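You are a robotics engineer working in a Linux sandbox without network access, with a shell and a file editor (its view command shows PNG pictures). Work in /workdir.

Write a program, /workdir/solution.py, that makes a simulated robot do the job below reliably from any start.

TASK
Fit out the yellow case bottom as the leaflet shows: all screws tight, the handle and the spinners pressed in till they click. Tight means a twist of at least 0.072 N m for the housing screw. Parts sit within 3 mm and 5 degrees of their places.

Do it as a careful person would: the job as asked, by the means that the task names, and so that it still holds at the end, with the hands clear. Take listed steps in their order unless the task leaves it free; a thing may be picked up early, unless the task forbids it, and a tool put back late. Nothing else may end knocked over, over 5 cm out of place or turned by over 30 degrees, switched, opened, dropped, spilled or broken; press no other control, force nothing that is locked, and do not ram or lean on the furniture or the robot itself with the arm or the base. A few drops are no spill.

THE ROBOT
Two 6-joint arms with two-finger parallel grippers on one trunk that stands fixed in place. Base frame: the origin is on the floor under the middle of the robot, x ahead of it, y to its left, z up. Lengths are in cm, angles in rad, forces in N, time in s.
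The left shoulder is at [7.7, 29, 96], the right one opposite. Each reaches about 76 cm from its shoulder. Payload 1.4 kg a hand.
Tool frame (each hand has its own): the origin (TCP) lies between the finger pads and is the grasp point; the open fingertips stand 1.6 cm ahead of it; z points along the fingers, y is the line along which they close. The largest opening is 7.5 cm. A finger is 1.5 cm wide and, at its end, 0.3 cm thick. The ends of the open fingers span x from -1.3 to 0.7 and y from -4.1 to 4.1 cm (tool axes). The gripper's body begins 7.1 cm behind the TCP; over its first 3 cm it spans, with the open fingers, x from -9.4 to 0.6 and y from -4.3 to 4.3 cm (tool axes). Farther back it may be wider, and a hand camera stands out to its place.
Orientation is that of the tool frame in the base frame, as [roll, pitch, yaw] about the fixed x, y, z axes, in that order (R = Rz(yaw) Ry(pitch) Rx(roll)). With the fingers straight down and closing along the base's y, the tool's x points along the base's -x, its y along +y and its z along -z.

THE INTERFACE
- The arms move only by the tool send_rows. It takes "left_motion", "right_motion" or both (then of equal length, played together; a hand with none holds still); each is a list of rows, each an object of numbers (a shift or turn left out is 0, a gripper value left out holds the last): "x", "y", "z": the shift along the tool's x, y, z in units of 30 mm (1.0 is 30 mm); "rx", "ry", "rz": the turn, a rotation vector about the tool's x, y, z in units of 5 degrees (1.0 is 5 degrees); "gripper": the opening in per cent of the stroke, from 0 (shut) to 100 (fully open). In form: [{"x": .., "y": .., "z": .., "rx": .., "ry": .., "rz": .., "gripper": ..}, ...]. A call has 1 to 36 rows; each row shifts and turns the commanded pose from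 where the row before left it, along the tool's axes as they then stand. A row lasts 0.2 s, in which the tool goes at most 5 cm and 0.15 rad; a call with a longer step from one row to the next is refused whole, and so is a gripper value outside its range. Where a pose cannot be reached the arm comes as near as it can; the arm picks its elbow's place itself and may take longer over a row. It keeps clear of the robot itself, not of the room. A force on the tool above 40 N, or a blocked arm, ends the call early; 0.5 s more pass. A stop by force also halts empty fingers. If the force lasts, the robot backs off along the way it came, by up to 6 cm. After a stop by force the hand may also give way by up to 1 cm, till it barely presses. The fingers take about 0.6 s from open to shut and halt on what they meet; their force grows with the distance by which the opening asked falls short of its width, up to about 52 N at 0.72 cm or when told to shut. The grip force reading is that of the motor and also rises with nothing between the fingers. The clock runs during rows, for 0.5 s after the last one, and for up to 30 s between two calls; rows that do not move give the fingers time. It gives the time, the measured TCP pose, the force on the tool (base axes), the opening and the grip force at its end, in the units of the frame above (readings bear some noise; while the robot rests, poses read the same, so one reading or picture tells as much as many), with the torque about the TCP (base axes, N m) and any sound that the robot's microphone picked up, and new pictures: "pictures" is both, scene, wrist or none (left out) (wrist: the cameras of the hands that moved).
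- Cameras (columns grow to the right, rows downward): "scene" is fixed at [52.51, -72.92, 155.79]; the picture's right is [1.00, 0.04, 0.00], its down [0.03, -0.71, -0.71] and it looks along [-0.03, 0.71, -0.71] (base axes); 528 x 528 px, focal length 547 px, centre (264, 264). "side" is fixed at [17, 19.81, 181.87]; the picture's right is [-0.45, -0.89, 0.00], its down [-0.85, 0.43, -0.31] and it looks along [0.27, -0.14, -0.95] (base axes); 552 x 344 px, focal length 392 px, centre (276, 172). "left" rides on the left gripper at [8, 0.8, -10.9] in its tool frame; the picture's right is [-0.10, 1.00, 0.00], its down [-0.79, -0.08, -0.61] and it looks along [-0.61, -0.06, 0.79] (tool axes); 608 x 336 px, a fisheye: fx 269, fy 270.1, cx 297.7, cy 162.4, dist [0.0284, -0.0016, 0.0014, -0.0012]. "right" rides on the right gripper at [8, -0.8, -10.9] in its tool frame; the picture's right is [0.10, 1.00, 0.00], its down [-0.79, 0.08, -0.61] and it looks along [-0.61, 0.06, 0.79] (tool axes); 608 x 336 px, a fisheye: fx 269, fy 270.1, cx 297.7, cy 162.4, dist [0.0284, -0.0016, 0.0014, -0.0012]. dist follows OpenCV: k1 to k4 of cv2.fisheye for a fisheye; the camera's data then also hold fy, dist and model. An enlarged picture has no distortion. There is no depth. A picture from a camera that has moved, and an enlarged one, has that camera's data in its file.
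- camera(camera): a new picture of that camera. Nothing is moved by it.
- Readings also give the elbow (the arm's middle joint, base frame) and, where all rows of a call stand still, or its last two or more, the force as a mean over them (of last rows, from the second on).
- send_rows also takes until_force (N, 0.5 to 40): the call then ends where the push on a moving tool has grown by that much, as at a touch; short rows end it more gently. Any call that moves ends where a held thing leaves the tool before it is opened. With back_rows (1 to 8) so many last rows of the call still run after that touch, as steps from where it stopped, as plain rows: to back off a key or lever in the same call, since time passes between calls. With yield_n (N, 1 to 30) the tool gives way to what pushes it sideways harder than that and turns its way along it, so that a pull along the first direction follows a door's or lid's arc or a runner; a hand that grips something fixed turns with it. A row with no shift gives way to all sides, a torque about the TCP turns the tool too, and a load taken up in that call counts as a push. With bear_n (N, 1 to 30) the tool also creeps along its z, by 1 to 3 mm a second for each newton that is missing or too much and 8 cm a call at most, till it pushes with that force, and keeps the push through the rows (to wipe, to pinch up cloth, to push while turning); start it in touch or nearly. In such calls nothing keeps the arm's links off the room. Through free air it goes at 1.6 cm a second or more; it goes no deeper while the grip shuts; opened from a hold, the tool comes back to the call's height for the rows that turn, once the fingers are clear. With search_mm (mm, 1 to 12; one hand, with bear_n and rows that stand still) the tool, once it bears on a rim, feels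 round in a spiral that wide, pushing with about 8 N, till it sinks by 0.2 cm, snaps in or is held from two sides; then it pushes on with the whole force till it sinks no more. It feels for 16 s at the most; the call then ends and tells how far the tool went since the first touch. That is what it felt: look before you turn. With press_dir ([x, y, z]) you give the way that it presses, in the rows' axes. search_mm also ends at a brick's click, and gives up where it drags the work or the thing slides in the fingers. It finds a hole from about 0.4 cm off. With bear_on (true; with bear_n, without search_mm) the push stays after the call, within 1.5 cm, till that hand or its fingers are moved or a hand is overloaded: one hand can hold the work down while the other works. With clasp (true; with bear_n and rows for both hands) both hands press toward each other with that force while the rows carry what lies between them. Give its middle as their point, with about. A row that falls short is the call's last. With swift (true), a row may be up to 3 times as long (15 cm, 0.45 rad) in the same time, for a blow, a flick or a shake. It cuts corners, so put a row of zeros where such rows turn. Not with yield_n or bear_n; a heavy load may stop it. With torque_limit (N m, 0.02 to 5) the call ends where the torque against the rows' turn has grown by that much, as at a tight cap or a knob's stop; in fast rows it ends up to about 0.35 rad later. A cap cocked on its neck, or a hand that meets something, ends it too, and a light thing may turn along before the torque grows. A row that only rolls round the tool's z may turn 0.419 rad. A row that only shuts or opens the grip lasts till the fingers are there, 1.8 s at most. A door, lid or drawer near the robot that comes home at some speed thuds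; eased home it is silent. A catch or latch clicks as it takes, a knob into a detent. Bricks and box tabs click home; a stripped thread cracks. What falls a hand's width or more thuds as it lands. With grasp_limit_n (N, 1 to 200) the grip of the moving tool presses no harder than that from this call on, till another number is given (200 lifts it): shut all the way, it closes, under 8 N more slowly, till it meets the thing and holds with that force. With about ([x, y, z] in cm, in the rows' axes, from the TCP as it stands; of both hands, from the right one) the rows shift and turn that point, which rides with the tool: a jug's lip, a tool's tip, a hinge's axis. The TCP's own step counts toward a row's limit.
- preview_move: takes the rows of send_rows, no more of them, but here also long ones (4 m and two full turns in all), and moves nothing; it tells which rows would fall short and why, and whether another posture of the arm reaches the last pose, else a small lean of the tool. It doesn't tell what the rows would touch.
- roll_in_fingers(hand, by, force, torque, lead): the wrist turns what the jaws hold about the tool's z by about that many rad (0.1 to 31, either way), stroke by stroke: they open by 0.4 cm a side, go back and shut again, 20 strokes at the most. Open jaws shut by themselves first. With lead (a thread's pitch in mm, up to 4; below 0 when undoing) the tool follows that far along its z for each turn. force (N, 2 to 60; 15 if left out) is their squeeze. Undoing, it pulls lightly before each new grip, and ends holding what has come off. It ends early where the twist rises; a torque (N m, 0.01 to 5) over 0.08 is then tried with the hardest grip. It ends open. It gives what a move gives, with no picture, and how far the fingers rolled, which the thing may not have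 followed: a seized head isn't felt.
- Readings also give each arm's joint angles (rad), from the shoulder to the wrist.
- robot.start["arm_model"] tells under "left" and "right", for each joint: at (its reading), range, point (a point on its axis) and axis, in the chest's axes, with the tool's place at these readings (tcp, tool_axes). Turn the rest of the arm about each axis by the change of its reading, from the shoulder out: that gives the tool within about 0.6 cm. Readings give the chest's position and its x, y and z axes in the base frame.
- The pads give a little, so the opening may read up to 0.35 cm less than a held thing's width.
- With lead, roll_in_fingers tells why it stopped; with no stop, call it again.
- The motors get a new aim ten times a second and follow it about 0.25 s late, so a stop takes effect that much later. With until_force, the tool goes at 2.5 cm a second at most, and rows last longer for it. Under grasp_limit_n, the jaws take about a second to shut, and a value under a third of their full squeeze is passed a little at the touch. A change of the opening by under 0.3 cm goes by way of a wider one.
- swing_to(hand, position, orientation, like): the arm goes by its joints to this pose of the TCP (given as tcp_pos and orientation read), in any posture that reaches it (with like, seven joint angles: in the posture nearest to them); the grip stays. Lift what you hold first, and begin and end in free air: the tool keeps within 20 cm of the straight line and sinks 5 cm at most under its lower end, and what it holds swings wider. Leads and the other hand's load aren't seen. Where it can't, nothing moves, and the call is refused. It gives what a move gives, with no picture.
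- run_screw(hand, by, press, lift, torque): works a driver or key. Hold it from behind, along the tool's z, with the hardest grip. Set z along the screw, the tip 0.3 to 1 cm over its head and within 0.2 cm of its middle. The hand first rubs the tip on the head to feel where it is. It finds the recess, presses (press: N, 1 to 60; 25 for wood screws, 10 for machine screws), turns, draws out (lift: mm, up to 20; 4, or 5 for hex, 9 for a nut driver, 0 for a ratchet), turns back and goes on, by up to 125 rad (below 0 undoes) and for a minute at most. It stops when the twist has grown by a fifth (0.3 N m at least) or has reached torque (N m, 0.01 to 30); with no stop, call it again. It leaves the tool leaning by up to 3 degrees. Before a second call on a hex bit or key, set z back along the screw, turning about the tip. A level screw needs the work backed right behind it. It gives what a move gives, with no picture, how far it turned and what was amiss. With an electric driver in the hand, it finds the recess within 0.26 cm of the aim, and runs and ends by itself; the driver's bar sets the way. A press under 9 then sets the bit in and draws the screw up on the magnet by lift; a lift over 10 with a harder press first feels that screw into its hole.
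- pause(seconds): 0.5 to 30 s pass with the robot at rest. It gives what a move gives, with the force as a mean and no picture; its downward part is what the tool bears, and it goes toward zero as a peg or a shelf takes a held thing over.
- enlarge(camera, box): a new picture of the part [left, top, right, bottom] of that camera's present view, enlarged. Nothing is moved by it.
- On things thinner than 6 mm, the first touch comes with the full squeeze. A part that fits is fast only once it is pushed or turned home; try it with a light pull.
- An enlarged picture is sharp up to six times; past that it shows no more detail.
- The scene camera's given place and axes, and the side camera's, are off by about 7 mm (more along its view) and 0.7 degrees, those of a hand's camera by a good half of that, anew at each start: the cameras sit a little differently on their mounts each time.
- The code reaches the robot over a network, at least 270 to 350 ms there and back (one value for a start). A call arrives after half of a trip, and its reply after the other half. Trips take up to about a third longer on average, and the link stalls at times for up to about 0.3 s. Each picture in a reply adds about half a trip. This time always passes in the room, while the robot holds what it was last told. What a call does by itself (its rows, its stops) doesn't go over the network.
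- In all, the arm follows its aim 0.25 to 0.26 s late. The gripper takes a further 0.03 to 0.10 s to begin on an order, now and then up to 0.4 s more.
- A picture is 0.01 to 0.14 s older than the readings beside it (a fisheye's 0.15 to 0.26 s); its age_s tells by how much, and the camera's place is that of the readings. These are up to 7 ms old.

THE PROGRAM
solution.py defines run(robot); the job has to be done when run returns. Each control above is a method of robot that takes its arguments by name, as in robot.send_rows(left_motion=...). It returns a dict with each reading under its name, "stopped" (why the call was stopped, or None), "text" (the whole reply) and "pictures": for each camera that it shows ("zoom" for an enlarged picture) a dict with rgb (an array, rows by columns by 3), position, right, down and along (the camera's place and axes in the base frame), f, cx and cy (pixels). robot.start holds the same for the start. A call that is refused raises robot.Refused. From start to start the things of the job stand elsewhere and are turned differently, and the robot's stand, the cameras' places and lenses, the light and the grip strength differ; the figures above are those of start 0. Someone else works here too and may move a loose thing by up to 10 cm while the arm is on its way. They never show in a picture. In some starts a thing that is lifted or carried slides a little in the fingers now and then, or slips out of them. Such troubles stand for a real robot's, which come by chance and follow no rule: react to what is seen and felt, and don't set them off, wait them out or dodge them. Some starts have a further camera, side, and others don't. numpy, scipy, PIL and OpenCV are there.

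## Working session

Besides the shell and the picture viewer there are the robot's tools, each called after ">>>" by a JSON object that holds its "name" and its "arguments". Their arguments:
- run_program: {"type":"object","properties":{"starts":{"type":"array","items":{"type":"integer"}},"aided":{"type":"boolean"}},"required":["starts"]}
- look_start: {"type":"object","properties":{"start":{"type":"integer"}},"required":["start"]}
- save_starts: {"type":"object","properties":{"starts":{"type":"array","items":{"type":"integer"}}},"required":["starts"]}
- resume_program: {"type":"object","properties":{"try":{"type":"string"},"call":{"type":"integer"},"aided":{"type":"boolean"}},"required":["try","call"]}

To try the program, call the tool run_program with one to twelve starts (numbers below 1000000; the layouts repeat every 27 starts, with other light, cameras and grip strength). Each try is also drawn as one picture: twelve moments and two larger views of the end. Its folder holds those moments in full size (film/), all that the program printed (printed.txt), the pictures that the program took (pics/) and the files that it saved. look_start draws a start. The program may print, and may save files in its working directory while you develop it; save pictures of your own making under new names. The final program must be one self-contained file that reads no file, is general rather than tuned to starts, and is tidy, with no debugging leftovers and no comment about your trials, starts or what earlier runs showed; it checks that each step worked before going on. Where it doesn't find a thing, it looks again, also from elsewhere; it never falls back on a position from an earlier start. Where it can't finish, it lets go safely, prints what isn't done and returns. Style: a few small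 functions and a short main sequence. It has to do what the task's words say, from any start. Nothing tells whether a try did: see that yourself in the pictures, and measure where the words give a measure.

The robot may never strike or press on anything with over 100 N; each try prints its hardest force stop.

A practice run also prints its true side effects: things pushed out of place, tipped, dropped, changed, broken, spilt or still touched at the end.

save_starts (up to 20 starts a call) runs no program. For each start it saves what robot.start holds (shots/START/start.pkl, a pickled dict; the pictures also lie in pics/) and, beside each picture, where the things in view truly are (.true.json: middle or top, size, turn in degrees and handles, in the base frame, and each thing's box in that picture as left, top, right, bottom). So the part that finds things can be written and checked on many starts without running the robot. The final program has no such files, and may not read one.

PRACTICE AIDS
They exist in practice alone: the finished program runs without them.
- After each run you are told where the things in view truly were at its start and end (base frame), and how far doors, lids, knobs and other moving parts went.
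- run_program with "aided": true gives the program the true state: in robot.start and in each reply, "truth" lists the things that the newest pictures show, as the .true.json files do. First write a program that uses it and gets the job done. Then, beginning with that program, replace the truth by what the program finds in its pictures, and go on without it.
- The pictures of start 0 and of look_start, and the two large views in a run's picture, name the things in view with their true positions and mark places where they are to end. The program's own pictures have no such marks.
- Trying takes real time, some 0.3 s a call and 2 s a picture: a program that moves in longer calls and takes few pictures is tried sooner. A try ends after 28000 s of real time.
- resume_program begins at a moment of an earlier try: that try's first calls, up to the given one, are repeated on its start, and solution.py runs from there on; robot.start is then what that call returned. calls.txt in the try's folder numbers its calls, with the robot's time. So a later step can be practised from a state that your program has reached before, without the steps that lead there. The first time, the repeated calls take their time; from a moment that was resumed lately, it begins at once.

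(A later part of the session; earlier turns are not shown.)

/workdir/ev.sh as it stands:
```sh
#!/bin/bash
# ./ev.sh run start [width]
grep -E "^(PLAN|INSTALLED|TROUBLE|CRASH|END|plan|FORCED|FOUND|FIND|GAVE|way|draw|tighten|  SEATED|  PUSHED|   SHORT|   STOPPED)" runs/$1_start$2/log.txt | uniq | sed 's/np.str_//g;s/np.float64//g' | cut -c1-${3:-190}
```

>>> {"name": "run_program", "arguments": {"starts": [54,55,57,59,60,62,63,65,66,68,69,70], "aided": true}}

```text
start 54: the program ran to its end; ended at 3294 s after 1300 calls; force stops 4, the hardest at 40 N; side effects: cb handle is still touched; picture: runs/037_start54/film.png
truly, at the start (base frame, cm): case bottom middle [54.6, 3.3, 76.6], turned -92.0 degrees; swivel bush middle [46.1, -20.1, 75.2], turned -87.0 degrees; swivel bush middle [46.3, -24.1, 75.2], turned -87.0 degrees; wheel housing middle [50.6, 28.9, 75.1], turned -95.0 degrees; wheel housing middle [49.1, 40.1, 75.1], turned 83.0 degrees; swivel bush middle [46.5, -28.1, 75.2], turned -87.0 degrees; wheel housing middle [61.0, 26.5, 75.1], turned -86.0 degrees; swivel bush middle [46.8, -32.1, 75.2], turned -87.0 degrees; wheel housing middle [66.4, 37.5, 75.1], turned 74.0 degrees; housing screw middle [36.6, -26.3, 75.2], turned -73.0 degrees; twin spinner middle [59.4, -24.4, 78.3], turned -121.0 degrees; housing screw middle [37.7, -30.1, 75.2], turned -73.0 degrees; twin spinner middle [54.7, -32.1, 78.3], turned -121.0 degrees; housing screw middle [38.9, -33.9, 75.2], turned -73.0 degrees; twin spinner middle [67.1, -29.1, 78.3], turned -121.0 degrees; housing screw middle [40.0, -37.8, 75.2], turned -73.0 degrees
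truly, at the end (base frame, cm): case bottom middle [57.2, -0.5, 76.6], turned -87.0 degrees; swivel bush middle [46.1, -20.1, 75.2], turned -87.0 degrees; swivel bush middle [46.3, -24.1, 75.2], turned -87.0 degrees; wheel housing middle [64.0, -12.0, 79.9], turned -87.0 degrees; wheel housing middle [62.8, 11.6, 79.9], turned 93.0 degrees; swivel bush middle [46.5, -28.1, 75.2], turned -87.0 degrees; wheel housing middle [51.6, -12.7, 79.9], turned -87.0 degrees; swivel bush middle [46.8, -32.1, 75.2], turned -87.0 degrees; wheel housing middle [50.4, 11.0, 79.9], turned 93.0 degrees; twin spinner middle [59.4, -24.4, 78.3], turned -121.0 degrees; twin spinner middle [54.7, -32.1, 78.3], turned -121.0 degrees; housing screw middle [50.6, 8.5, 78.9], turned -153.0 degrees; twin spinner middle [67.1, -29.1, 78.3], turned -121.0 degrees; twin spinner middle [62.4, -36.8, 78.3], turned -121.0 degrees; grab handle middle [34.3, 29.5, 83.4], turned 85.0 degrees; screw rack middle [38.3, -32.0, 74.6], turned -73.0 degrees
Setback with a housing: the housing isn't where it was
Setback with a screw: a screw doesn't get tight
Setback with a handle: stopped in row 13 (left hand): the force on the tool passed its limit at 40 N (the readings are from after the stop); the commanded pose is now the measured one
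Setback with a handle: stopped in row 31 (left hand): the force on the tool passed its limit at 40 N (the readings are from after the stop); the commanded pose is now the measured one
Setback with a handle: stopped in row 27 (left hand): the force on the tool passed its limit at 40 N (the readings are from after the stop); the commanded pose is now the measured one
Setback with a handle: stopped in row 31 (left hand): the arm was blocked (forearm on something outside); the commanded pose is now the measured one
Setback with a handle: stopped in row 31 (left hand): the arm was blocked (forearm on something outside); the commanded pose is now the measured one
Setback with a handle: stopped in row 30 (left hand): the arm was blocked (hand on something outside); the commanded pose is now the measured one
Setback with a handle: the left arm fell short
Setback with a handle: the left arm fell short
Setback with a handle: the left arm fell short
Setback with a handle: the left arm fell short
Setback with a handle: the left arm fell short
Setback with a handle: stopped in row 14 (left hand): the arm was blocked (forearm on something outside); the commanded pose is now the measured one
Setback with a handle: the left arm can't swing: it found no way there; nothing moved
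Not done: a handle could not be fitted. Still to fit: {'housing': 0, 'handle': 1, 'screw': 0, 'bush': 4, 'spinner': 4}
While taking the left hand away: the left arm can't swing: it found no way there; nothing moved
While taking the left hand away: the left arm fell short

start 55: the program ran to its end; ended at 505 s after 204 calls; force stops 0; side effects: none; picture: runs/037_start55/film.png
truly, at the start (base frame, cm): case bottom middle [57.4, 1.7, 76.6], turned -91.0 degrees; swivel bush middle [46.6, -19.9, 75.2], turned -86.0 degrees; swivel bush middle [46.9, -23.9, 75.2], turned -86.0 degrees; wheel housing middle [49.6, 27.5, 75.1], turned -90.0 degrees; wheel housing middle [53.4, 39.5, 75.1], turned 103.0 degrees; swivel bush middle [47.2, -27.9, 75.2], turned -86.0 degrees; wheel housing middle [59.4, 25.0, 75.1], turned -90.0 degrees; swivel bush middle [47.5, -31.8, 75.2], turned -86.0 degrees; wheel housing middle [71.5, 34.3, 75.1], turned 77.0 degrees; twin spinner middle [56.9, -26.5, 78.3], turned -107.0 degrees; twin spinner middle [54.2, -35.1, 78.3], turned -107.0 degrees; housing screw middle [37.9, -30.3, 75.2], turned -104.0 degrees; twin spinner middle [65.5, -29.2, 78.3], turned -107.0 degrees; twin spinner middle [62.8, -37.8, 78.3], turned -107.0 degrees; grab handle middle [40.9, 29.4, 75.6], turned -66.0 degrees; cross screwdriver middle [41.2, 7.7, 75.5], turned -86.0 degrees
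truly, at the end (base frame, cm): case bottom middle [57.3, 1.7, 76.6], turned -91.0 degrees; swivel bush middle [46.6, -19.9, 75.2], turned -86.0 degrees; swivel bush middle [46.9, -23.9, 75.2], turned -86.0 degrees; wheel housing middle [36.1, 6.6, 75.1], turned -134.0 degrees; wheel housing middle [63.6, 13.4, 79.9], turned 89.0 degrees; swivel bush middle [47.2, -27.9, 75.2], turned -86.0 degrees; wheel housing middle [59.4, 25.0, 75.1], turned -90.0 degrees; swivel bush middle [47.5, -31.8, 75.2], turned -86.0 degrees; wheel housing middle [71.5, 34.3, 75.1], turned 77.0 degrees; twin spinner middle [56.9, -26.5, 78.3], turned -107.0 degrees; twin spinner middle [54.2, -35.1, 78.3], turned -107.0 degrees; twin spinner middle [65.5, -29.2, 78.3], turned -107.0 degrees; twin spinner middle [62.8, -37.8, 78.3], turned -107.0 degrees; grab handle middle [38.2, 30.2, 75.6], turned -42.0 degrees; screw rack middle [38.4, -28.4, 74.6], turned -104.0 degrees; bush rack middle [47.0, -25.9, 74.6], turned -86.0 degrees
Setback with a housing: stopped in row 5 (left hand): the arm was blocked; the commanded pose is now the measured one
Setback with a housing: stopped in row 23 (left hand): the arm was blocked (forearm on something outside); the commanded pose is now the measured one
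Setback with a housing: the left hand doesn't get to its place
Setback with a housing: the left hand doesn't get to its place
Setback with a housing: stopped in row 5 (left hand): the arm was blocked; the commanded pose is now the measured one
Setback with a housing: stopped in row 17 (left hand): the arm was blocked (forearm on something outside); the commanded pose is now the measured one
Setback with a housing: the left arm fell short
Setback with a housing: the left arm fell short
Setback with a housing: the left arm fell short
Setback with a housing: the left arm fell short
Setback with a housing: stopped in row 10 (left hand): the arm was blocked (forearm on something outside); the commanded pose is now the measured one
Setback with a housing: the left arm fell short
Setback with a housing: stopped in row 30 (left hand): the arm was blocked (forearm on something outside); the commanded pose is now the measured one
Not done: a housing could not be fitted. Still to fit: {'housing': 3, 'handle': 1, 'screw': 4, 'bush': 4, 'spinner': 4}
While taking the left hand away: the left arm fell short

start 57: the program ran to its end; ended at 4237 s after 1748 calls; force stops 0; side effects: none; picture: runs/037_start57/film.png
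truly, at the start (base frame, cm): case bottom middle [55.2, 2.4, 76.6], turned -83.0 degrees; swivel bush middle [47.0, -21.2, 75.2], turned -90.0 degrees; swivel bush middle [47.0, -25.2, 75.2], turned -90.0 degrees; wheel housing middle [51.7, 29.5, 75.1], turned -98.0 degrees; wheel housing middle [52.8, 40.4, 75.1], turned 94.0 degrees; swivel bush middle [47.0, -29.2, 75.2], turned -90.0 degrees; wheel housing middle [62.0, 29.2, 75.1], turned -84.0 degrees; swivel bush middle [47.0, -33.2, 75.2], turned -90.0 degrees; wheel housing middle [74.8, 30.0, 75.1], turned 100.0 degrees; twin spinner middle [58.6, -25.0, 78.3], turned -123.0 degrees; twin spinner middle [53.7, -32.6, 78.3], turned -123.0 degrees; housing screw middle [38.2, -29.7, 75.2], turned -101.0 degrees; twin spinner middle [66.2, -29.8, 78.3], turned -123.0 degrees; housing screw middle [37.4, -33.6, 75.2], turned -101.0 degrees; twin spinner middle [61.3, -37.4, 78.3], turned -123.0 degrees; grab handle middle [41.7, 34.9, 75.6], turned -117.0 degrees
truly, at the end (base frame, cm): case bottom middle [56.0, 3.3, 76.6], turned -82.0 degrees; swivel bush middle [60.3, 17.3, 80.6], turned -29.0 degrees; swivel bush middle [48.0, 15.5, 80.6], turned -16.0 degrees; wheel housing middle [48.2, 14.1, 79.9], turned 98.0 degrees; wheel housing middle [60.5, 15.9, 79.9], turned 98.0 degrees; swivel bush middle [64.1, -9.0, 80.6], turned -57.0 degrees; wheel housing middle [63.9, -7.5, 79.9], turned -82.0 degrees; swivel bush middle [51.7, -10.7, 80.6], turned -64.0 degrees; wheel housing middle [51.5, -9.2, 79.9], turned -82.0 degrees; housing screw middle [60.8, 13.5, 78.9], turned 156.0 degrees; twin spinner middle [48.8, 16.6, 83.6], turned 55.0 degrees; housing screw middle [48.5, 11.7, 78.9], turned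 179.0 degrees; twin spinner middle [61.7, 17.0, 83.6], turned -12.0 degrees; housing screw middle [63.5, -5.1, 78.9], turned -148.0 degrees; twin spinner middle [53.0, -10.2, 83.6], turned 19.0 degrees; housing screw middle [51.2, -6.9, 78.9], turned 142.0 degrees
Setback with a screw: the screw isn't where it was
Setback with a screw: the screw doesn't go home
Setback with a screw: the screw isn't where it was
Setback with a screw: the screw doesn't go home
Setback with a screw: the right arm fell short
Setback with a bush: the bush doesn't go home
Done: housings, screws, handle, bushes and spinners are fitted.

start 59: the program ran to its end; ended at 3189 s after 1251 calls; force stops 1, the hardest at 40 N; side effects: none; picture: runs/037_start59/film.png
truly, at the start (base frame, cm): case bottom middle [56.1, 1.2, 76.6], turned -90.0 degrees; swivel bush middle [47.8, -23.1, 75.2], turned -89.0 degrees; swivel bush middle [47.9, -27.1, 75.2], turned -89.0 degrees; wheel housing middle [47.5, 26.5, 75.1], turned -93.0 degrees; wheel housing middle [51.5, 37.1, 75.1], turned 102.0 degrees; swivel bush middle [48.0, -31.1, 75.2], turned -89.0 degrees; wheel housing middle [60.8, 26.6, 75.1], turned -97.0 degrees; swivel bush middle [48.0, -35.1, 75.2], turned -89.0 degrees; wheel housing middle [72.3, 29.7, 75.1], turned 96.0 degrees; housing screw middle [37.6, -12.7, 75.2], turned -79.0 degrees; twin spinner middle [54.5, -30.0, 78.3], turned -89.0 degrees; housing screw middle [38.4, -16.6, 75.2], turned -79.0 degrees; twin spinner middle [54.8, -39.0, 78.3], turned -89.0 degrees; housing screw middle [39.2, -20.5, 75.2], turned -79.0 degrees; twin spinner middle [63.5, -29.8, 78.3], turned -89.0 degrees; housing screw middle [39.9, -24.4, 75.2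], turned -79.0 degrees
truly, at the end (base frame, cm): case bottom middle [56.1, 2.1, 76.6], turned -90.0 degrees; swivel bush middle [47.8, -23.1, 75.2], turned -89.0 degrees; swivel bush middle [47.9, -27.1, 75.2], turned -89.0 degrees; wheel housing middle [50.0, 13.9, 79.9], turned 90.0 degrees; wheel housing middle [62.4, 13.9, 79.9], turned 90.0 degrees; swivel bush middle [48.0, -31.1, 75.2], turned -89.0 degrees; wheel housing middle [62.4, -9.8, 79.9], turned -90.0 degrees; swivel bush middle [48.0, -35.1, 75.2], turned -89.0 degrees; wheel housing middle [49.9, -9.8, 79.9], turned -90.0 degrees; housing screw middle [49.9, 11.5, 78.9], turned 139.0 degrees; twin spinner middle [54.5, -30.0, 78.3], turned -89.0 degrees; housing screw middle [62.3, 11.5, 78.9], turned 169.0 degrees; twin spinner middle [54.8, -39.0, 78.3], turned -89.0 degrees; twin spinner middle [63.5, -29.8, 78.3], turned -89.0 degrees; housing screw middle [49.9, -7.3, 79.0], turned -172.0 degrees; twin spinner middle [63.8, -38.8, 78.3], turned -89.0 degrees
Setback with a housing: stopped in row 9 (left hand): the held thing left the tool; the commanded pose is now the measured one
Setback with a housing: stopped in row 19 (right hand): the held thing left the tool; the commanded pose is now the measured one
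Setback with a screw: stopped in row 2 (left hand): the held thing left the tool; the commanded pose is now the measured one
Setback with a screw: the screw doesn't go home
Setback with a screw: the screw doesn't go home
Setback with a screw: the screw doesn't go home
Setback with a screw: the right arm fell short
Setback with a screw: the right arm fell short
Setback with a screw: the right arm fell short
Setback with a screw: the right arm fell short
Setback with a screw: the right arm fell short
Setback with a screw: the right arm fell short
Setback with a screw: the right arm fell short
Setback with a screw: the right arm fell short
Setback with a screw: the right arm fell short
Setback with a screw: the right arm fell short
Not done: a screw could not be fitted. Still to fit: {'housing': 0, 'handle': 1, 'screw': 1, 'bush': 4, 'spinner': 4}

start 60: the program ran to its end; ended at 4591 s after 1965 calls; force stops 0; side effects: none; picture: runs/037_start60/film.png
truly, at the start (base frame, cm): case bottom middle [54.7, 2.8, 76.6], turned -92.0 degrees; swivel bush middle [46.3, -20.8, 75.2], turned -90.0 degrees; swivel bush middle [46.3, -24.8, 75.2], turned -90.0 degrees; wheel housing middle [53.9, 28.2, 75.1], turned -78.0 degrees; wheel housing middle [49.3, 39.7, 75.1], turned 71.0 degrees; swivel bush middle [46.3, -28.8, 75.2], turned -90.0 degrees; wheel housing middle [63.0, 27.0, 75.1], turned -90.0 degrees; swivel bush middle [46.3, -32.8, 75.2], turned -90.0 degrees; wheel housing middle [62.0, 38.6, 75.1], turned 112.0 degrees; housing screw middle [39.6, -22.1, 75.2], turned -96.0 degrees; twin spinner middle [53.3, -24.4, 78.3], turned -96.0 degrees; housing screw middle [39.1, -26.1, 75.2], turned -96.0 degrees; twin spinner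 middle [52.3, -33.3, 78.3], turned -96.0 degrees; housing screw middle [38.7, -30.0, 75.2], turned -96.0 degrees; twin spinner middle [62.2, -25.3, 78.3], turned -96.0 degrees; housing screw middle [38.2, -34.0, 75.2], turned -96.0 degrees
truly, at the end (base frame, cm): case bottom middle [55.9, 2.4, 76.6], turned -91.0 degrees; swivel bush middle [62.3, 15.6, 80.6], turned -55.0 degrees; swivel bush middle [49.8, 15.9, 80.6], turned -42.0 degrees; wheel housing middle [62.0, -9.4, 79.9], turned -91.0 degrees; wheel housing middle [62.3, 14.2, 79.9], turned 89.0 degrees; swivel bush middle [61.9, -10.9, 80.6], turned -73.0 degrees; wheel housing middle [49.4, -9.2, 79.9], turned -91.0 degrees; swivel bush middle [49.4, -10.7, 80.6], turned -52.0 degrees; wheel housing middle [49.8, 14.4, 79.9], turned 89.0 degrees; twin spinner middle [50.8, 16.7, 83.6], turned 40.0 degrees; housing screw middle [49.8, 11.9, 78.9], turned -158.0 degrees; twin spinner middle [63.6, 15.2, 83.6], turned -17.0 degrees; twin spinner middle [50.6, -10.0, 83.6], turned 29.0 degrees; twin spinner middle [63.2, -10.5, 83.6], turned 16.0 degrees; grab handle middle [55.9, 2.4, 79.7], turned 89.0 degrees; screw rack middle [38.9, -28.2, 74.6], turned -97.0 degrees
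Setback with a screw: the screw doesn't go home
Setback with a screw: the screw doesn't go home
Setback with a screw: the screw doesn't go home
Setback with a screw: the screw doesn't go in
Setback with a screw: the screw doesn't go home
Setback with a screw: the screw doesn't go home
Setback with a screw: the right arm fell short
Setback with a screw: the right arm fell short
Setback with a screw: the right arm fell short
Setback with a bush: the bush doesn't go in
Setback with a bush: the bush doesn't go in
Done: housings, screws, handle, bushes and spinners are fitted.

start 62: the program ran to its end; ended at 4694 s after 1860 calls; force stops 1, the hardest at 40 N; side effects: none; picture: runs/037_start62/film.png
truly, at the start (base frame, cm): case bottom middle [56.9, 1.0, 76.6], turned -90.0 degrees; swivel bush middle [46.0, -21.0, 75.2], turned -90.0 degrees; swivel bush middle [46.0, -25.0, 75.2], turned -90.0 degrees; wheel housing middle [46.5, 24.4, 75.1], turned -90.0 degrees; wheel housing middle [47.8, 36.3, 75.1], turned 101.0 degrees; swivel bush middle [46.0, -29.0, 75.2], turned -90.0 degrees; wheel housing middle [57.9, 29.9, 75.1], turned -79.0 degrees; swivel bush middle [46.0, -33.0, 75.2], turned -90.0 degrees; wheel housing middle [76.2, 28.8, 75.1], turned 114.0 degrees; housing screw middle [37.9, -25.2, 75.2], turned -76.0 degrees; twin spinner middle [53.1, -29.3, 78.3], turned -59.0 degrees; housing screw middle [38.9, -29.1, 75.2], turned -76.0 degrees; twin spinner middle [57.8, -36.9, 78.3], turned -59.0 degrees; housing screw middle [39.8, -32.9, 75.2], turned -76.0 degrees; twin spinner middle [60.8, -24.6, 78.3], turned -59.0 degrees; housing screw middle [40.8, -36.8, 75.2], turned -76.0 degrees
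truly, at the end (base frame, cm): case bottom middle [58.8, 0.1, 76.6], turned -88.0 degrees; swivel bush middle [46.0, -21.0, 75.2], turned -90.0 degrees; swivel bush middle [46.0, -25.0, 75.2], turned -90.0 degrees; wheel housing middle [52.2, 11.7, 79.9], turned 92.0 degrees; wheel housing middle [64.6, 12.1, 79.9], turned 92.0 degrees; swivel bush middle [46.0, -29.0, 75.2], turned -90.0 degrees; wheel housing middle [65.6, -11.5, 79.9], turned -88.0 degrees; swivel bush middle [46.0, -33.0, 75.2], turned -90.0 degrees; wheel housing middle [53.1, -11.9, 79.9], turned -88.0 degrees; twin spinner middle [53.1, -29.3, 78.3], turned -59.0 degrees; twin spinner middle [57.8, -36.9, 78.3], turned -59.0 degrees; housing screw middle [52.2, 9.2, 78.9], turned 157.0 degrees; twin spinner middle [60.8, -24.6, 78.3], turned -59.0 degrees; twin spinner middle [65.5, -32.2, 78.3], turned -59.0 degrees; grab handle middle [39.0, 6.7, 75.6], turned 175.0 degrees; screw rack middle [39.3, -31.0, 74.6], turned -77.0 degrees
Setback with a housing: the left hand doesn't get to its place
Setback with a housing: stopped in row 5 (left hand): the force on the tool passed its limit at 40 N (the readings are from after the stop); the commanded pose is now the measured one
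Setback with a housing: the left hand doesn't get to its place
Setback with a housing: the left hand doesn't get to its place
Setback with a housing: stopped in row 34 (left hand): the arm was blocked (forearm on something outside); the commanded pose is now the measured one
Setback with a screw: the screw doesn't go home
Setback with a screw: the case isn't where it was
Setback with a screw: the screw doesn't go home
Setback with a screw: the case isn't where it was
Setback with a screw: the screw doesn't go home
Setback with a screw: the screw doesn't go home
Setback with a screw: the screw doesn't go home
Setback with a screw: the screw doesn't go home
Setback with a handle: the handle isn't where it was
Not done: a handle could not be fitted. Still to fit: {'housing': 0, 'handle': 1, 'screw': 0, 'bush': 4, 'spinner': 4}

start 63: the program ran to its end; ended at 3442 s after 1415 calls; force stops 0; side effects: none; picture: runs/037_start63/film.png
truly, at the start (base frame, cm): case bottom middle [54.6, -9.5, 76.6], turned -95.0 degrees; swivel bush middle [49.9, -31.5, 75.2], turned -84.0 degrees; swivel bush middle [50.3, -35.5, 75.2], turned -84.0 degrees; wheel housing middle [50.9, 17.1, 75.1], turned -103.0 degrees; wheel housing middle [48.7, 27.2, 75.1], turned 101.0 degrees; swivel bush middle [50.7, -39.5, 75.2], turned -84.0 degrees; wheel housing middle [62.1, 15.2, 75.1], turned -120.0 degrees; swivel bush middle [51.1, -43.5, 75.2], turned -84.0 degrees; wheel housing middle [58.5, 28.8, 75.1], turned 102.0 degrees; housing screw middle [38.0, -35.5, 75.2], turned -99.0 degrees; twin spinner middle [57.1, -36.1, 78.3], turned -92.0 degrees; housing screw middle [37.4, -39.5, 75.2], turned -99.0 degrees; twin spinner middle [56.8, -45.1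, 78.3], turned -92.0 degrees; housing screw middle [36.8, -43.4, 75.2], turned -99.0 degrees; twin spinner middle [66.1, -36.4, 78.3], turned -92.0 degrees; housing screw middle [36.2, -47.4, 75.2], turned -99.0 degrees
truly, at the end (base frame, cm): case bottom middle [53.9, -9.6, 76.6], turned -96.0 degrees; swivel bush middle [49.1, 4.3, 80.6], turned -42.0 degrees; swivel bush middle [61.4, 3.0, 80.6], turned -60.0 degrees; wheel housing middle [58.9, -22.0, 79.9], turned -96.0 degrees; wheel housing middle [61.3, 1.6, 79.9], turned 84.0 degrees; swivel bush middle [58.7, -23.5, 80.6], turned -60.0 degrees; wheel housing middle [46.6, -20.7, 79.9], turned -96.0 degrees; swivel bush middle [46.4, -22.2, 80.6], turned -42.0 degrees; wheel housing middle [48.9, 2.8, 79.9], turned 84.0 degrees; housing screw middle [48.7, 0.4, 78.9], turned -160.0 degrees; twin spinner middle [50.1, 5.1, 83.6], turned 39.0 degrees; housing screw middle [59.1, -19.6, 78.9], turned 150.0 degrees; twin spinner middle [62.7, 3.5, 83.6], turned 21.0 degrees; housing screw middle [46.8, -18.3, 78.9], turned 111.0 degrees; twin spinner middle [60.1, -23.5, 83.6], turned -1.0 degrees; housing screw middle [61.1, -0.9, 78.9], turned 149.0 degrees
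Setback with a screw: the screw isn't where it was
Done: housings, screws, handle, bushes and spinners are fitted.

start 65: the program ran to its end; ended at 3383 s after 1425 calls; force stops 0; side effects: none; picture: runs/037_start65/film.png
truly, at the start (base frame, cm): case bottom middle [55.0, 2.2, 76.6], turned -89.0 degrees; swivel bush middle [46.5, -22.2, 75.2], turned -90.0 degrees; swivel bush middle [46.5, -26.2, 75.2], turned -90.0 degrees; wheel housing middle [51.5, 30.8, 75.1], turned -61.0 degrees; wheel housing middle [51.1, 42.2, 75.1], turned 105.0 degrees; swivel bush middle [46.5, -30.2, 75.2], turned -90.0 degrees; wheel housing middle [62.9, 25.6, 75.1], turned -67.0 degrees; swivel bush middle [46.5, -34.2, 75.2], turned -90.0 degrees; wheel housing middle [67.1, 37.0, 75.1], turned 80.0 degrees; housing screw middle [40.0, -18.9, 75.2], turned -95.0 degrees; twin spinner middle [53.7, -27.1, 78.3], turned -60.0 degrees; housing screw middle [39.6, -22.9, 75.2], turned -95.0 degrees; twin spinner middle [58.3, -34.8, 78.3], turned -60.0 degrees; housing screw middle [39.2, -26.9, 75.2], turned -95.0 degrees; twin spinner middle [61.5, -22.5, 78.3], turned -60.0 degrees; housing screw middle [38.8, -30.9, 75.2], turned -95.0 degrees
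truly, at the end (base frame, cm): case bottom middle [55.3, 2.3, 76.6], turned -90.0 degrees; swivel bush middle [61.5, 15.6, 80.6], turned -56.0 degrees; swivel bush middle [49.1, -10.9, 80.6], turned -68.0 degrees; wheel housing middle [61.6, -9.5, 79.9], turned -90.0 degrees; wheel housing middle [61.6, 14.1, 79.9], turned 90.0 degrees; swivel bush middle [61.6, -11.0, 80.6], turned -98.0 degrees; wheel housing middle [49.1, -9.5, 79.9], turned -90.0 degrees; swivel bush middle [49.1, 15.5, 80.6], turned -72.0 degrees; wheel housing middle [49.1, 14.1, 79.9], turned 90.0 degrees; twin spinner middle [62.8, 15.0, 83.6], turned -24.0 degrees; twin spinner middle [50.0, 16.5, 83.6], turned 44.0 degrees; twin spinner middle [62.9, -10.6, 83.6], turned 15.0 degrees; housing screw middle [49.1, 11.7, 78.9], turned 161.0 degrees; twin spinner middle [50.3, -10.4, 83.6], turned 24.0 degrees; grab handle middle [55.3, 2.3, 79.7], turned -90.0 degrees; screw rack middle [39.6, -24.9, 74.6], turned -95.0 degrees
Done: housings, screws, handle, bushes and spinners are fitted.

start 66: the program ran to its end; ended at 4669 s after 1902 calls; force stops 0; side effects: none; picture: runs/037_start66/film.png
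truly, at the start (base frame, cm): case bottom middle [55.2, 2.3, 76.6], turned -93.0 degrees; swivel bush middle [45.9, -20.6, 75.2], turned -89.0 degrees; swivel bush middle [45.9, -24.6, 75.2], turned -89.0 degrees; wheel housing middle [50.5, 29.6, 75.1], turned -121.0 degrees; wheel housing middle [53.7, 42.0, 75.1], turned 58.0 degrees; swivel bush middle [46.0, -28.6, 75.2], turned -89.0 degrees; wheel housing middle [71.5, 28.7, 75.1], turned -102.0 degrees; swivel bush middle [46.0, -32.6, 75.2], turned -89.0 degrees; wheel housing middle [70.9, 39.1, 75.1], turned 115.0 degrees; twin spinner middle [56.4, -27.5, 78.3], turned -110.0 degrees; housing screw middle [40.6, -24.7, 75.2], turned -95.0 degrees; twin spinner middle [53.2, -36.0, 78.3], turned -110.0 degrees; housing screw middle [40.3, -28.7, 75.2], turned -95.0 degrees; twin spinner middle [64.8, -30.6, 78.3], turned -110.0 degrees; housing screw middle [39.9, -32.7, 75.2], turned -95.0 degrees; twin spinner middle [61.7, -39.1, 78.3], turned -110.0 degrees
truly, at the end (base frame, cm): case bottom middle [56.0, 3.2, 76.6], turned -92.0 degrees; swivel bush middle [62.8, 16.1, 80.6], turned -56.0 degrees; swivel bush middle [49.2, -9.9, 80.6], turned -47.0 degrees; wheel housing middle [50.3, 15.2, 79.9], turned 88.0 degrees; wheel housing middle [62.8, 14.6, 79.9], turned 88.0 degrees; swivel bush middle [61.7, -10.3, 80.6], turned -70.0 degrees; wheel housing middle [49.3, -8.4, 79.9], turned -92.0 degrees; swivel bush middle [50.3, 16.6, 80.6], turned -56.0 degrees; wheel housing middle [61.8, -8.8, 79.9], turned -92.0 degrees; housing screw middle [62.6, 12.3, 78.9], turned -167.0 degrees; twin spinner middle [51.2, 17.7, 83.6], turned 53.0 degrees; housing screw middle [49.4, -6.0, 78.9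], turned 172.0 degrees; twin spinner middle [64.1, 15.8, 83.6], turned -14.0 degrees; twin spinner middle [50.4, -9.3, 83.6], turned 24.0 degrees; housing screw middle [50.2, 12.8, 78.9], turned -178.0 degrees; twin spinner middle [63.0, -10.0, 83.6], turned 12.0 degrees
Setback with a spinner: the spinner isn't where it was
Setback with a spinner: the spinner isn't between the fingers
Done: housings, screws, handle, bushes and spinners are fitted.

start 68: the program ran to its end; ended at 365 s after 176 calls; force stops 0; side effects: cb housing2 is still touched; picture: runs/037_start68/film.png
truly, at the start (base frame, cm): case bottom middle [54.7, 2.0, 76.6], turned -85.0 degrees; swivel bush middle [44.0, -22.7, 75.2], turned -76.0 degrees; swivel bush middle [45.0, -26.6, 75.2], turned -76.0 degrees; wheel housing middle [55.3, 27.0, 75.1], turned -89.0 degrees; wheel housing middle [53.3, 42.2, 75.1], turned 88.0 degrees; swivel bush middle [46.0, -30.5, 75.2], turned -76.0 degrees; wheel housing middle [64.9, 29.6, 75.1], turned -69.0 degrees; swivel bush middle [47.0, -34.3, 75.2], turned -76.0 degrees; wheel housing middle [68.6, 41.6, 75.1], turned 70.0 degrees; twin spinner middle [53.5, -30.5, 78.3], turned -75.0 degrees; twin spinner middle [55.8, -39.2, 78.3], turned -75.0 degrees; twin spinner middle [62.1, -28.1, 78.3], turned -75.0 degrees; twin spinner middle [64.5, -36.8, 78.3], turned -75.0 degrees; grab handle middle [41.2, 29.9, 75.6], turned -85.0 degrees; cross screwdriver middle [37.8, -2.5, 75.5], turned -91.0 degrees; screw rack middle [36.9, -22.4, 74.6], turned -90.0 degrees
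truly, at the end (base frame, cm): case bottom middle [54.8, 2.0, 76.6], turned -86.0 degrees; swivel bush middle [44.0, -22.7, 75.2], turned -76.0 degrees; swivel bush middle [45.0, -26.6, 75.2], turned -76.0 degrees; wheel housing middle [8.0, 43.6, 101.0], turned 45.0 degrees; wheel housing middle [60.0, 14.3, 79.9], turned 94.0 degrees; swivel bush middle [46.0, -30.5, 75.2], turned -76.0 degrees; wheel housing middle [64.9, 29.6, 75.1], turned -69.0 degrees; swivel bush middle [47.0, -34.3, 75.2], turned -76.0 degrees; wheel housing middle [68.6, 41.6, 75.1], turned 70.0 degrees; housing screw middle [36.8, -16.4, 75.2], turned -90.0 degrees; twin spinner middle [53.5, -30.5, 78.3], turned -75.0 degrees; housing screw middle [36.9, -20.4, 75.2], turned -90.0 degrees; twin spinner middle [55.8, -39.2, 78.3], turned -75.0 degrees; housing screw middle [36.9, -24.4, 75.2], turned -90.0 degrees; twin spinner middle [62.1, -28.1, 78.3], turned -75.0 degrees; twin spinner middle [64.5, -36.8, 78.3], turned -75.0 degrees
Setback with a housing: stopped in row 20 (left hand): the arm was blocked (forearm on something outside); the commanded pose is now the measured one
Setback with a housing: stopped in row 20 (left hand): the arm was blocked (forearm on something outside); the commanded pose is now the measured one
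Setback with a housing: stopped in row 12 (left hand): the arm was blocked (forearm on something outside); the commanded pose is now the measured one
Setback with a housing: stopped in row 12 (left hand): the arm was blocked (forearm on something outside); the commanded pose is now the measured one
Setback with a housing: the left arm fell short
Setback with a housing: the left arm fell short
Setback with a housing: the left arm fell short
Setback with a housing: the left arm fell short
Setback with a housing: the left arm fell short
Setback with a housing: the left arm fell short
Setback with a housing: the left arm fell short
Setback with a housing: the left arm fell short
Setback with a housing: the left arm fell short
Not done: a housing could not be fitted. Still to fit: {'housing': 3, 'handle': 1, 'screw': 4, 'bush': 4, 'spinner': 4}
While taking the left hand away: the left arm fell short
While taking the left hand away: the left arm fell short

start 69: the program ran to its end; ended at 6161 s after 2436 calls; force stops 1, the hardest at 63 N; side effects: none; picture: runs/037_start69/film.png
truly, at the start (base frame, cm): case bottom middle [54.6, -0.3, 76.6], turned -91.0 degrees; swivel bush middle [45.6, -26.1, 75.2], turned -68.0 degrees; swivel bush middle [47.1, -29.8, 75.2], turned -68.0 degrees; wheel housing middle [49.8, 28.2, 75.1], turned -56.0 degrees; wheel housing middle [47.8, 40.8, 75.1], turned 89.0 degrees; swivel bush middle [48.6, -33.5, 75.2], turned -68.0 degrees; wheel housing middle [61.1, 27.3, 75.1], turned -105.0 degrees; swivel bush middle [50.1, -37.3, 75.2], turned -68.0 degrees; wheel housing middle [68.6, 41.1, 75.1], turned 115.0 degrees; twin spinner middle [56.3, -26.2, 78.3], turned -92.0 degrees; twin spinner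 middle [56.0, -35.2, 78.3], turned -92.0 degrees; housing screw middle [35.5, -20.5, 75.2], turned -89.0 degrees; twin spinner middle [65.3, -26.5, 78.3], turned -92.0 degrees; twin spinner middle [65.0, -35.5, 78.3], turned -92.0 degrees; grab handle middle [41.9, 25.5, 75.6], turned -85.0 degrees; cross screwdriver middle [37.6, 1.8, 75.5], turned -81.0 degrees
truly, at the end (base frame, cm): case bottom middle [50.0, 1.4, 76.6], turned -103.0 degrees; swivel bush middle [59.0, 12.9, 80.6], turned -29.0 degrees; swivel bush middle [47.0, 15.7, 80.6], turned -31.0 degrees; wheel housing middle [46.6, 14.3, 79.9], turned 77.0 degrees; wheel housing middle [58.7, 11.5, 79.9], turned 77.0 degrees; swivel bush middle [53.1, -12.9, 80.6], turned -91.0 degrees; wheel housing middle [53.5, -11.5, 79.9], turned -103.0 degrees; swivel bush middle [41.0, -10.2, 80.6], turned -49.0 degrees; wheel housing middle [41.4, -8.8, 79.9], turned -103.0 degrees; housing screw middle [58.2, 9.2, 78.9], turned 174.0 degrees; twin spinner middle [48.2, 16.3, 83.6], turned 25.0 degrees; housing screw middle [46.1, 12.0, 78.9], turned 143.0 degrees; twin spinner middle [60.2, 12.3, 83.6], turned -30.0 degrees; twin spinner middle [65.3, -26.6, 78.3], turned -92.0 degrees; twin spinner middle [35.9, -35.1, 76.5], turned 0.0 degrees; grab handle middle [50.0, 1.4, 79.7], turned -103.0 degrees
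Setback with a screw: the screw doesn't go home
Setback with a screw: the screw doesn't go home
Setback with a screw: the screw isn't where it was
Setback with a screw: stopped in row 5 (right hand): the held thing left the tool; the commanded pose is now the measured one
Setback with a screw: the screw doesn't go home
Setback with a screw: the screw doesn't go home
Setback with a screw: the screw doesn't go home
Setback with a screw: the screw doesn't go home
Setback with a screw: the screw doesn't go in
Setback with a screw: the screw doesn't go in
Setback with a screw: the screw doesn't go in
Setback with a screw: the screw doesn't go in
Setback with a screw: the right arm fell short
Setback with a screw: the right arm fell short
Setback with a spinner: stopped in row 7 (right hand): the held thing left the tool; the commanded pose is now the measured one
Setback with a spinner: the spinner isn't where it was
Setback with a spinner: the spinner isn't where it was
Setback with a spinner: the case isn't where it was
Setback with a spinner: the spinner isn't where it was
Setback with a spinner: stopped in row 1 (right hand): the held thing left the tool; the commanded pose is now the measured one
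Setback with a spinner: the spinner isn't where it was
Setback with a spinner: the spinner doesn't go home
Setback with a spinner: the spinner doesn't go home
Setback with a spinner: the spinner doesn't go home
Setback with a spinner: the right hand doesn't get to its place
Setback with a spinner: the right hand doesn't get to its place
Setback with a spinner: stopped in row 3 (right hand): the force on the tool passed its limit at 63 N (the readings are from after the stop); the commanded pose is now the measured one
Not done: a spinner could not be fitted. Still to fit: {'housing': 0, 'handle': 0, 'screw': 0, 'bush': 0, 'spinner': 2}

start 70: the program ran to its end; ended at 4527 s after 1807 calls; force stops 1, the hardest at 40 N; side effects: none; picture: runs/037_start70/film.png
truly, at the start (base frame, cm): case bottom middle [54.4, 2.6, 76.6], turned -90.0 degrees; swivel bush middle [46.5, -24.1, 75.2], turned -96.0 degrees; swivel bush middle [46.1, -28.1, 75.2], turned -96.0 degrees; wheel housing middle [51.7, 25.5, 75.1], turned -84.0 degrees; wheel housing middle [49.4, 37.4, 75.1], turned 80.0 degrees; swivel bush middle [45.7, -32.1, 75.2], turned -96.0 degrees; wheel housing middle [60.4, 30.1, 75.1], turned -110.0 degrees; swivel bush middle [45.3, -36.0, 75.2], turned -96.0 degrees; wheel housing middle [69.1, 41.2, 75.1], turned 54.0 degrees; twin spinner middle [55.9, -27.1, 78.3], turned -97.0 degrees; twin spinner middle [54.7, -36.0, 78.3], turned -97.0 degrees; twin spinner middle [64.8, -28.3, 78.3], turned -97.0 degrees; twin spinner middle [63.6, -37.2, 78.3], turned -97.0 degrees; grab handle middle [42.8, 36.2, 75.6], turned -91.0 degrees; cross screwdriver middle [37.0, 2.3, 75.5], turned -98.0 degrees; bush rack middle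 [45.9, -30.1, 74.6], turned -96.0 degrees
truly, at the end (base frame, cm): case bottom middle [56.7, 0.0, 76.6], turned -96.0 degrees; swivel bush middle [46.5, -24.1, 75.2], turned -96.0 degrees; swivel bush middle [46.1, -28.1, 75.2], turned -96.0 degrees; wheel housing middle [51.9, 12.5, 79.9], turned 84.0 degrees; wheel housing middle [64.2, 11.0, 79.9], turned 84.0 degrees; swivel bush middle [45.7, -32.1, 75.2], turned -96.0 degrees; wheel housing middle [61.6, -12.4, 79.9], turned -97.0 degrees; swivel bush middle [45.3, -36.0, 75.2], turned -96.0 degrees; wheel housing middle [49.2, -10.9, 79.9], turned -96.0 degrees; twin spinner middle [55.9, -27.1, 78.3], turned -97.0 degrees; housing screw middle [51.6, 10.1, 78.9], turned -168.0 degrees; twin spinner middle [54.7, -36.0, 78.3], turned -97.0 degrees; housing screw middle [49.5, -8.6, 78.9], turned 159.0 degrees; twin spinner middle [64.8, -28.3, 78.3], turned -97.0 degrees; twin spinner middle [63.6, -37.2, 78.3], turned -97.0 degrees; grab handle middle [44.9, 25.3, 75.2], turned -33.0 degrees
Setback with a housing: stopped in row 36 (left hand): the force on the tool passed its limit at 40 N (the readings are from after the stop); the commanded pose is now the measured one
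Setback with a housing: stopped in row 12 (left hand): the arm was blocked (forearm on something outside); the commanded pose is now the measured one
Setback with a housing: stopped in row 16 (left hand): the arm was blocked (forearm on something outside); the commanded pose is now the measured one
Setback with a housing: stopped in row 14 (left hand): the arm was blocked; the commanded pose is now the measured one
Setback with a housing: stopped in row 23 (left hand): the arm was blocked (forearm on something outside); the commanded pose is now the measured one
Setback with a housing: stopped in row 30 (left hand): the arm was blocked; the commanded pose is now the measured one
Setback with a housing: stopped in row 25 (left hand): the arm was blocked (forearm on something outside); the commanded pose is now the measured one
Setback with a housing: stopped in row 36 (left hand): the arm was blocked (hand on something outside); the commanded pose is now the measured one
Setback with a screw: the screw doesn't go home
Setback with a screw: the screw doesn't go home
Setback with a screw: the screw doesn't go home
Setback with a screw: the screw doesn't go home
Setback with a screw: the screw doesn't go home
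Setback with a screw: the right arm fell short
Setback with a screw: the right arm fell short
Setback with a screw: the right arm fell short
Setback with a screw: the right arm fell short
Setback with a handle: the handle isn't where it was
Setback with a handle: the handle isn't where it was
Setback with a handle: the handle isn't where it was
Setback with a handle: the handle isn't where it was
Not done: a handle could not be fitted. Still to fit: {'housing': 0, 'handle': 1, 'screw': 0, 'bush': 4, 'spinner': 4}
```

```bash
cd /workdir && cp -r src src_v6 && ./ev.sh 037 68 230 | head -40; echo; ./ev.sh 037 55 230 | head -40
```

```text
plan housing [53.98 42.04 74.07] -> [60.28 13.79 78.87] case goal left Hold tilt 30 tool z [ 0.5  -0.02 -0.87] [ 0.5   0.03 -0.87] incline -0.00 cost 1.78
  SEATED housing over seat -0.02 seen -0.04 clicks 0
INSTALLED housing t 182.7 setbacks 0
plan housing [55.55 26.53 74.07] -> [47.9  12.87 78.87] case goal left Hold tilt 9 tool z [ 0.    0.16 -0.99] [ 0.02 -0.16 -0.99] incline -0.00 cost 2.52
   STOPPED 228.9 stopped in row 20 (left hand): the arm was blocked (forearm on something outside); the commanded pose is now the measured one
TROUBLE stopped in row 20 (left hand): the arm was blocked (forearm on something outside); the commanded pose is now the measured one
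way on (array([47.54, 12.84, 78.47]), True)
   STOPPED 243.7 stopped in row 20 (left hand): the arm was blocked (forearm on something outside); the commanded pose is now the measured one
TROUBLE stopped in row 20 (left hand): the arm was blocked (forearm on something outside); the commanded pose is now the measured one
way on (array([47.51, 12.87, 78.48]), True)
   STOPPED 257.0 stopped in row 12 (left hand): the arm was blocked (forearm on something outside); the commanded pose is now the measured one
TROUBLE stopped in row 12 (left hand): the arm was blocked (forearm on something outside); the commanded pose is now the measured one
way on (array([47.53, 12.83, 78.48]), True)
   STOPPED 270.3 stopped in row 12 (left hand): the arm was blocked (forearm on something outside); the commanded pose is now the measured one
TROUBLE stopped in row 12 (left hand): the arm was blocked (forearm on something outside); the commanded pose is now the measured one
way on (array([38.  , 20.01, 74.07]), False)
   SHORT [('left hand out of reach, approached as far as the arm can', "row 18 (row 18: the arm would meet the robot's body; short by 1.4 cm and 0.052 rad)")] [-1.77  0.1   2.55  1.49  0.79  2.04] [-1.34  2.03  2.57  1.51  0.06  1
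TROUBLE the left arm fell short
way on (array([48.92,  1.06, 77.63]), False)
   SHORT [('left hand out of reach, approached as far as the arm can', "row 1 (row 1: the arm would meet the robot's body; short by 1.9 cm and 0.052 rad)")] [-1.77  0.02  2.55  1.49  0.8   2.04] [-2.55 -0.45  3.02  1.51  1.67  2.0
TROUBLE the left arm fell short
way on (array([48.92,  1.06, 77.63]), False)
   SHORT [('left hand out of reach, approached as far as the arm can', "row 1 (row 1: the arm would meet the robot's body; short by 1.6 cm and 0.052 rad)")] [-1.79 -0.05  2.54  1.5   0.83  2.03] [-2.55 -0.4   3.02  1.51  1.57  2.0
TROUBLE the left arm fell short
way on (array([48.92,  1.06, 77.63]), False)
   SHORT [('left hand out of reach, approached as far as the arm can', "row 1 (row 1: the arm would meet the robot's body; short by 0.7 cm and 0.035 rad)")] [-1.75 -0.18  2.54  1.5   0.81  2.04] [-1.45 -1.19  3.02  1.51  0.77  2.0
TROUBLE the left arm fell short
way on (array([48.92,  1.06, 77.63]), False)
   SHORT [('left hand out of reach, approached as far as the arm can', "row 1 (row 1: the arm would meet the robot's body; short by 0.4 cm and 0.017 rad)")] [-1.73 -0.3   2.54  1.5   0.81  2.04] [-1.74 -1.13  3.02  1.51  0.8   2.0
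TROUBLE the left arm fell short
way on (array([38.  , 20.01, 74.07]), False)
   SHORT [('left hand out of reach, approached as far as the arm can', "row 2 (row 2: the arm would meet the robot's body; short by 1.9 cm and 0.087 rad)")] [-1.77 -0.35  2.53  1.5   0.84  2.03] [-2.55 -0.54  3.02  1.51  1.3   2.0
TROUBLE the left arm fell short
way on (array([48.92,  1.06, 77.63]), False)
   SHORT [('left hand out of reach, approached as far as the arm can', "row 1 (row 1: the arm would meet the robot's body; short by 0.4 cm and 0.017 rad)")] [-1.81 -0.39  2.52  1.5   0.87  2.03] [-2.55 -0.35  3.02  1.51  1.45  2.0
TROUBLE the left arm fell short
way on (array([48.92,  1.06, 77.63]), False)
   SHORT [('left hand out of reach, approached as far as the arm can', "row 2 (row 2: the arm would meet the robot's body; short by 2.2 cm and 0.087 rad)")] [-1.84 -0.42  2.5   1.5   0.92  2.03] [-2.55 -0.45  3.02  1.51  1.67  2.0
TROUBLE the left arm fell short
way on (array([48.92,  1.06, 77.63]), False)

plan housing [53.9  38.67 74.07] -> [63.5  12.19 78.87] case goal left Hold tilt 33 tool z [ 0.53  0.12 -0.84] [ 0.54 -0.02 -0.84] incline -0.00 cost 2.07
  SEATED housing over seat -0.03 seen -0.02 clicks 0
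INSTALLED housing t 184.0 setbacks 0
plan housing [49.76 26.64 74.07] -> [51.13 12.61 78.96] case goal left Hold tilt 12 tool z [ 0.01  0.21 -0.98] [-0.   -0.21 -0.98] incline 0.00 cost 2.54
   STOPPED 232.0 stopped in row 5 (left hand): the arm was blocked; the commanded pose is now the measured one
TROUBLE stopped in row 5 (left hand): the arm was blocked; the commanded pose is now the measured one
way on (array([51.03, 12.54, 78.67]), True)
   STOPPED 270.5 stopped in row 23 (left hand): the arm was blocked (forearm on something outside); the commanded pose is now the measured one
TROUBLE stopped in row 23 (left hand): the arm was blocked (forearm on something outside); the commanded pose is now the measured one
way on (array([50.99, 12.53, 78.65]), True)
TROUBLE the left hand doesn't get to its place
way on (array([51.02, 12.6 , 78.61]), True)
TROUBLE the left hand doesn't get to its place
way on (array([51.  , 12.55, 78.64]), True)
   STOPPED 379.6 stopped in row 5 (left hand): the arm was blocked; the commanded pose is now the measured one
TROUBLE stopped in row 5 (left hand): the arm was blocked; the commanded pose is now the measured one
way on (array([36.  ,  5.99, 74.07]), False)
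   STOPPED 390.5 stopped in row 17 (left hand): the arm was blocked (forearm on something outside); the commanded pose is now the measured one
TROUBLE stopped in row 17 (left hand): the arm was blocked (forearm on something outside); the commanded pose is now the measured one
way on (array([36.  ,  5.99, 74.07]), False)
   SHORT [('left hand out of reach, approached as far as the arm can', "row 12 (row 12: the arm would meet the robot's body; short by 1.1 cm and 0.07 rad)")] [-0.55  0.71  2.53  1.41  0.07  2.05] [-0.52  1.24  2.36  1.51  0.06  2.
TROUBLE the left arm fell short
way on (array([36.  ,  5.99, 74.07]), False)
   SHORT [('left hand out of reach, approached as far as the arm can', "row 1 (row 1: the arm would meet the robot's body; short by 0.6 cm and 0.035 rad)")] [-0.55  0.61  2.55  1.48  0.06  2.03] [-0.52  1.35  2.33  1.51  0.06  2.0
TROUBLE the left arm fell short
way on (array([36.  ,  5.99, 74.07]), False)
   SHORT [('left hand out of reach, approached as far as the arm can', "row 2 (row 2: the arm would meet the robot's body; short by 1.0 cm and 0.07 rad)")] [-0.55  0.54  2.56  1.5   0.06  2.01] [-0.52  1.24  2.36  1.51  0.06  2.03
TROUBLE the left arm fell short
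way on (array([36.  ,  5.99, 74.07]), False)
   SHORT [('left hand out of reach, approached as far as the arm can', "row 3 (row 3: the arm would meet the robot's body; short by 0.9 cm and 0.07 rad)")] [-0.55  0.5   2.58  1.49  0.07  2.05] [-2.55  2.03  3.02 -1.27  2.43  2.03
TROUBLE the left arm fell short
way on (array([36.  ,  5.99, 74.07]), False)
   STOPPED 436.7 stopped in row 10 (left hand): the arm was blocked (forearm on something outside); the commanded pose is now the measured one
TROUBLE stopped in row 10 (left hand): the arm was blocked (forearm on something outside); the commanded pose is now the measured one
way on (array([36.  ,  5.99, 74.07]), False)
   SHORT [('left hand out of reach, approached as far as the arm can', "row 13 (row 13: the arm would meet the robot's body; short by 0.7 cm and 0.035 rad)")] [-0.62  0.63  2.51  1.5   0.07  2.02] [-1.32  2.03  2.89  0.3   0.06  2
TROUBLE the left arm fell short
way on (array([36.  ,  5.99, 74.07]), False)
plan housing [35.65  6.12 74.07] -> [51.01 12.57 78.63] case goal left Hold tilt 9 tool z [-0.11 -0.11 -0.99] [-0.    0.16 -0.99] incline 0.00 cost 3.05
   STOPPED 492.5 stopped in row 30 (left hand): the arm was blocked (forearm on something outside); the commanded pose is now the measured one
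```

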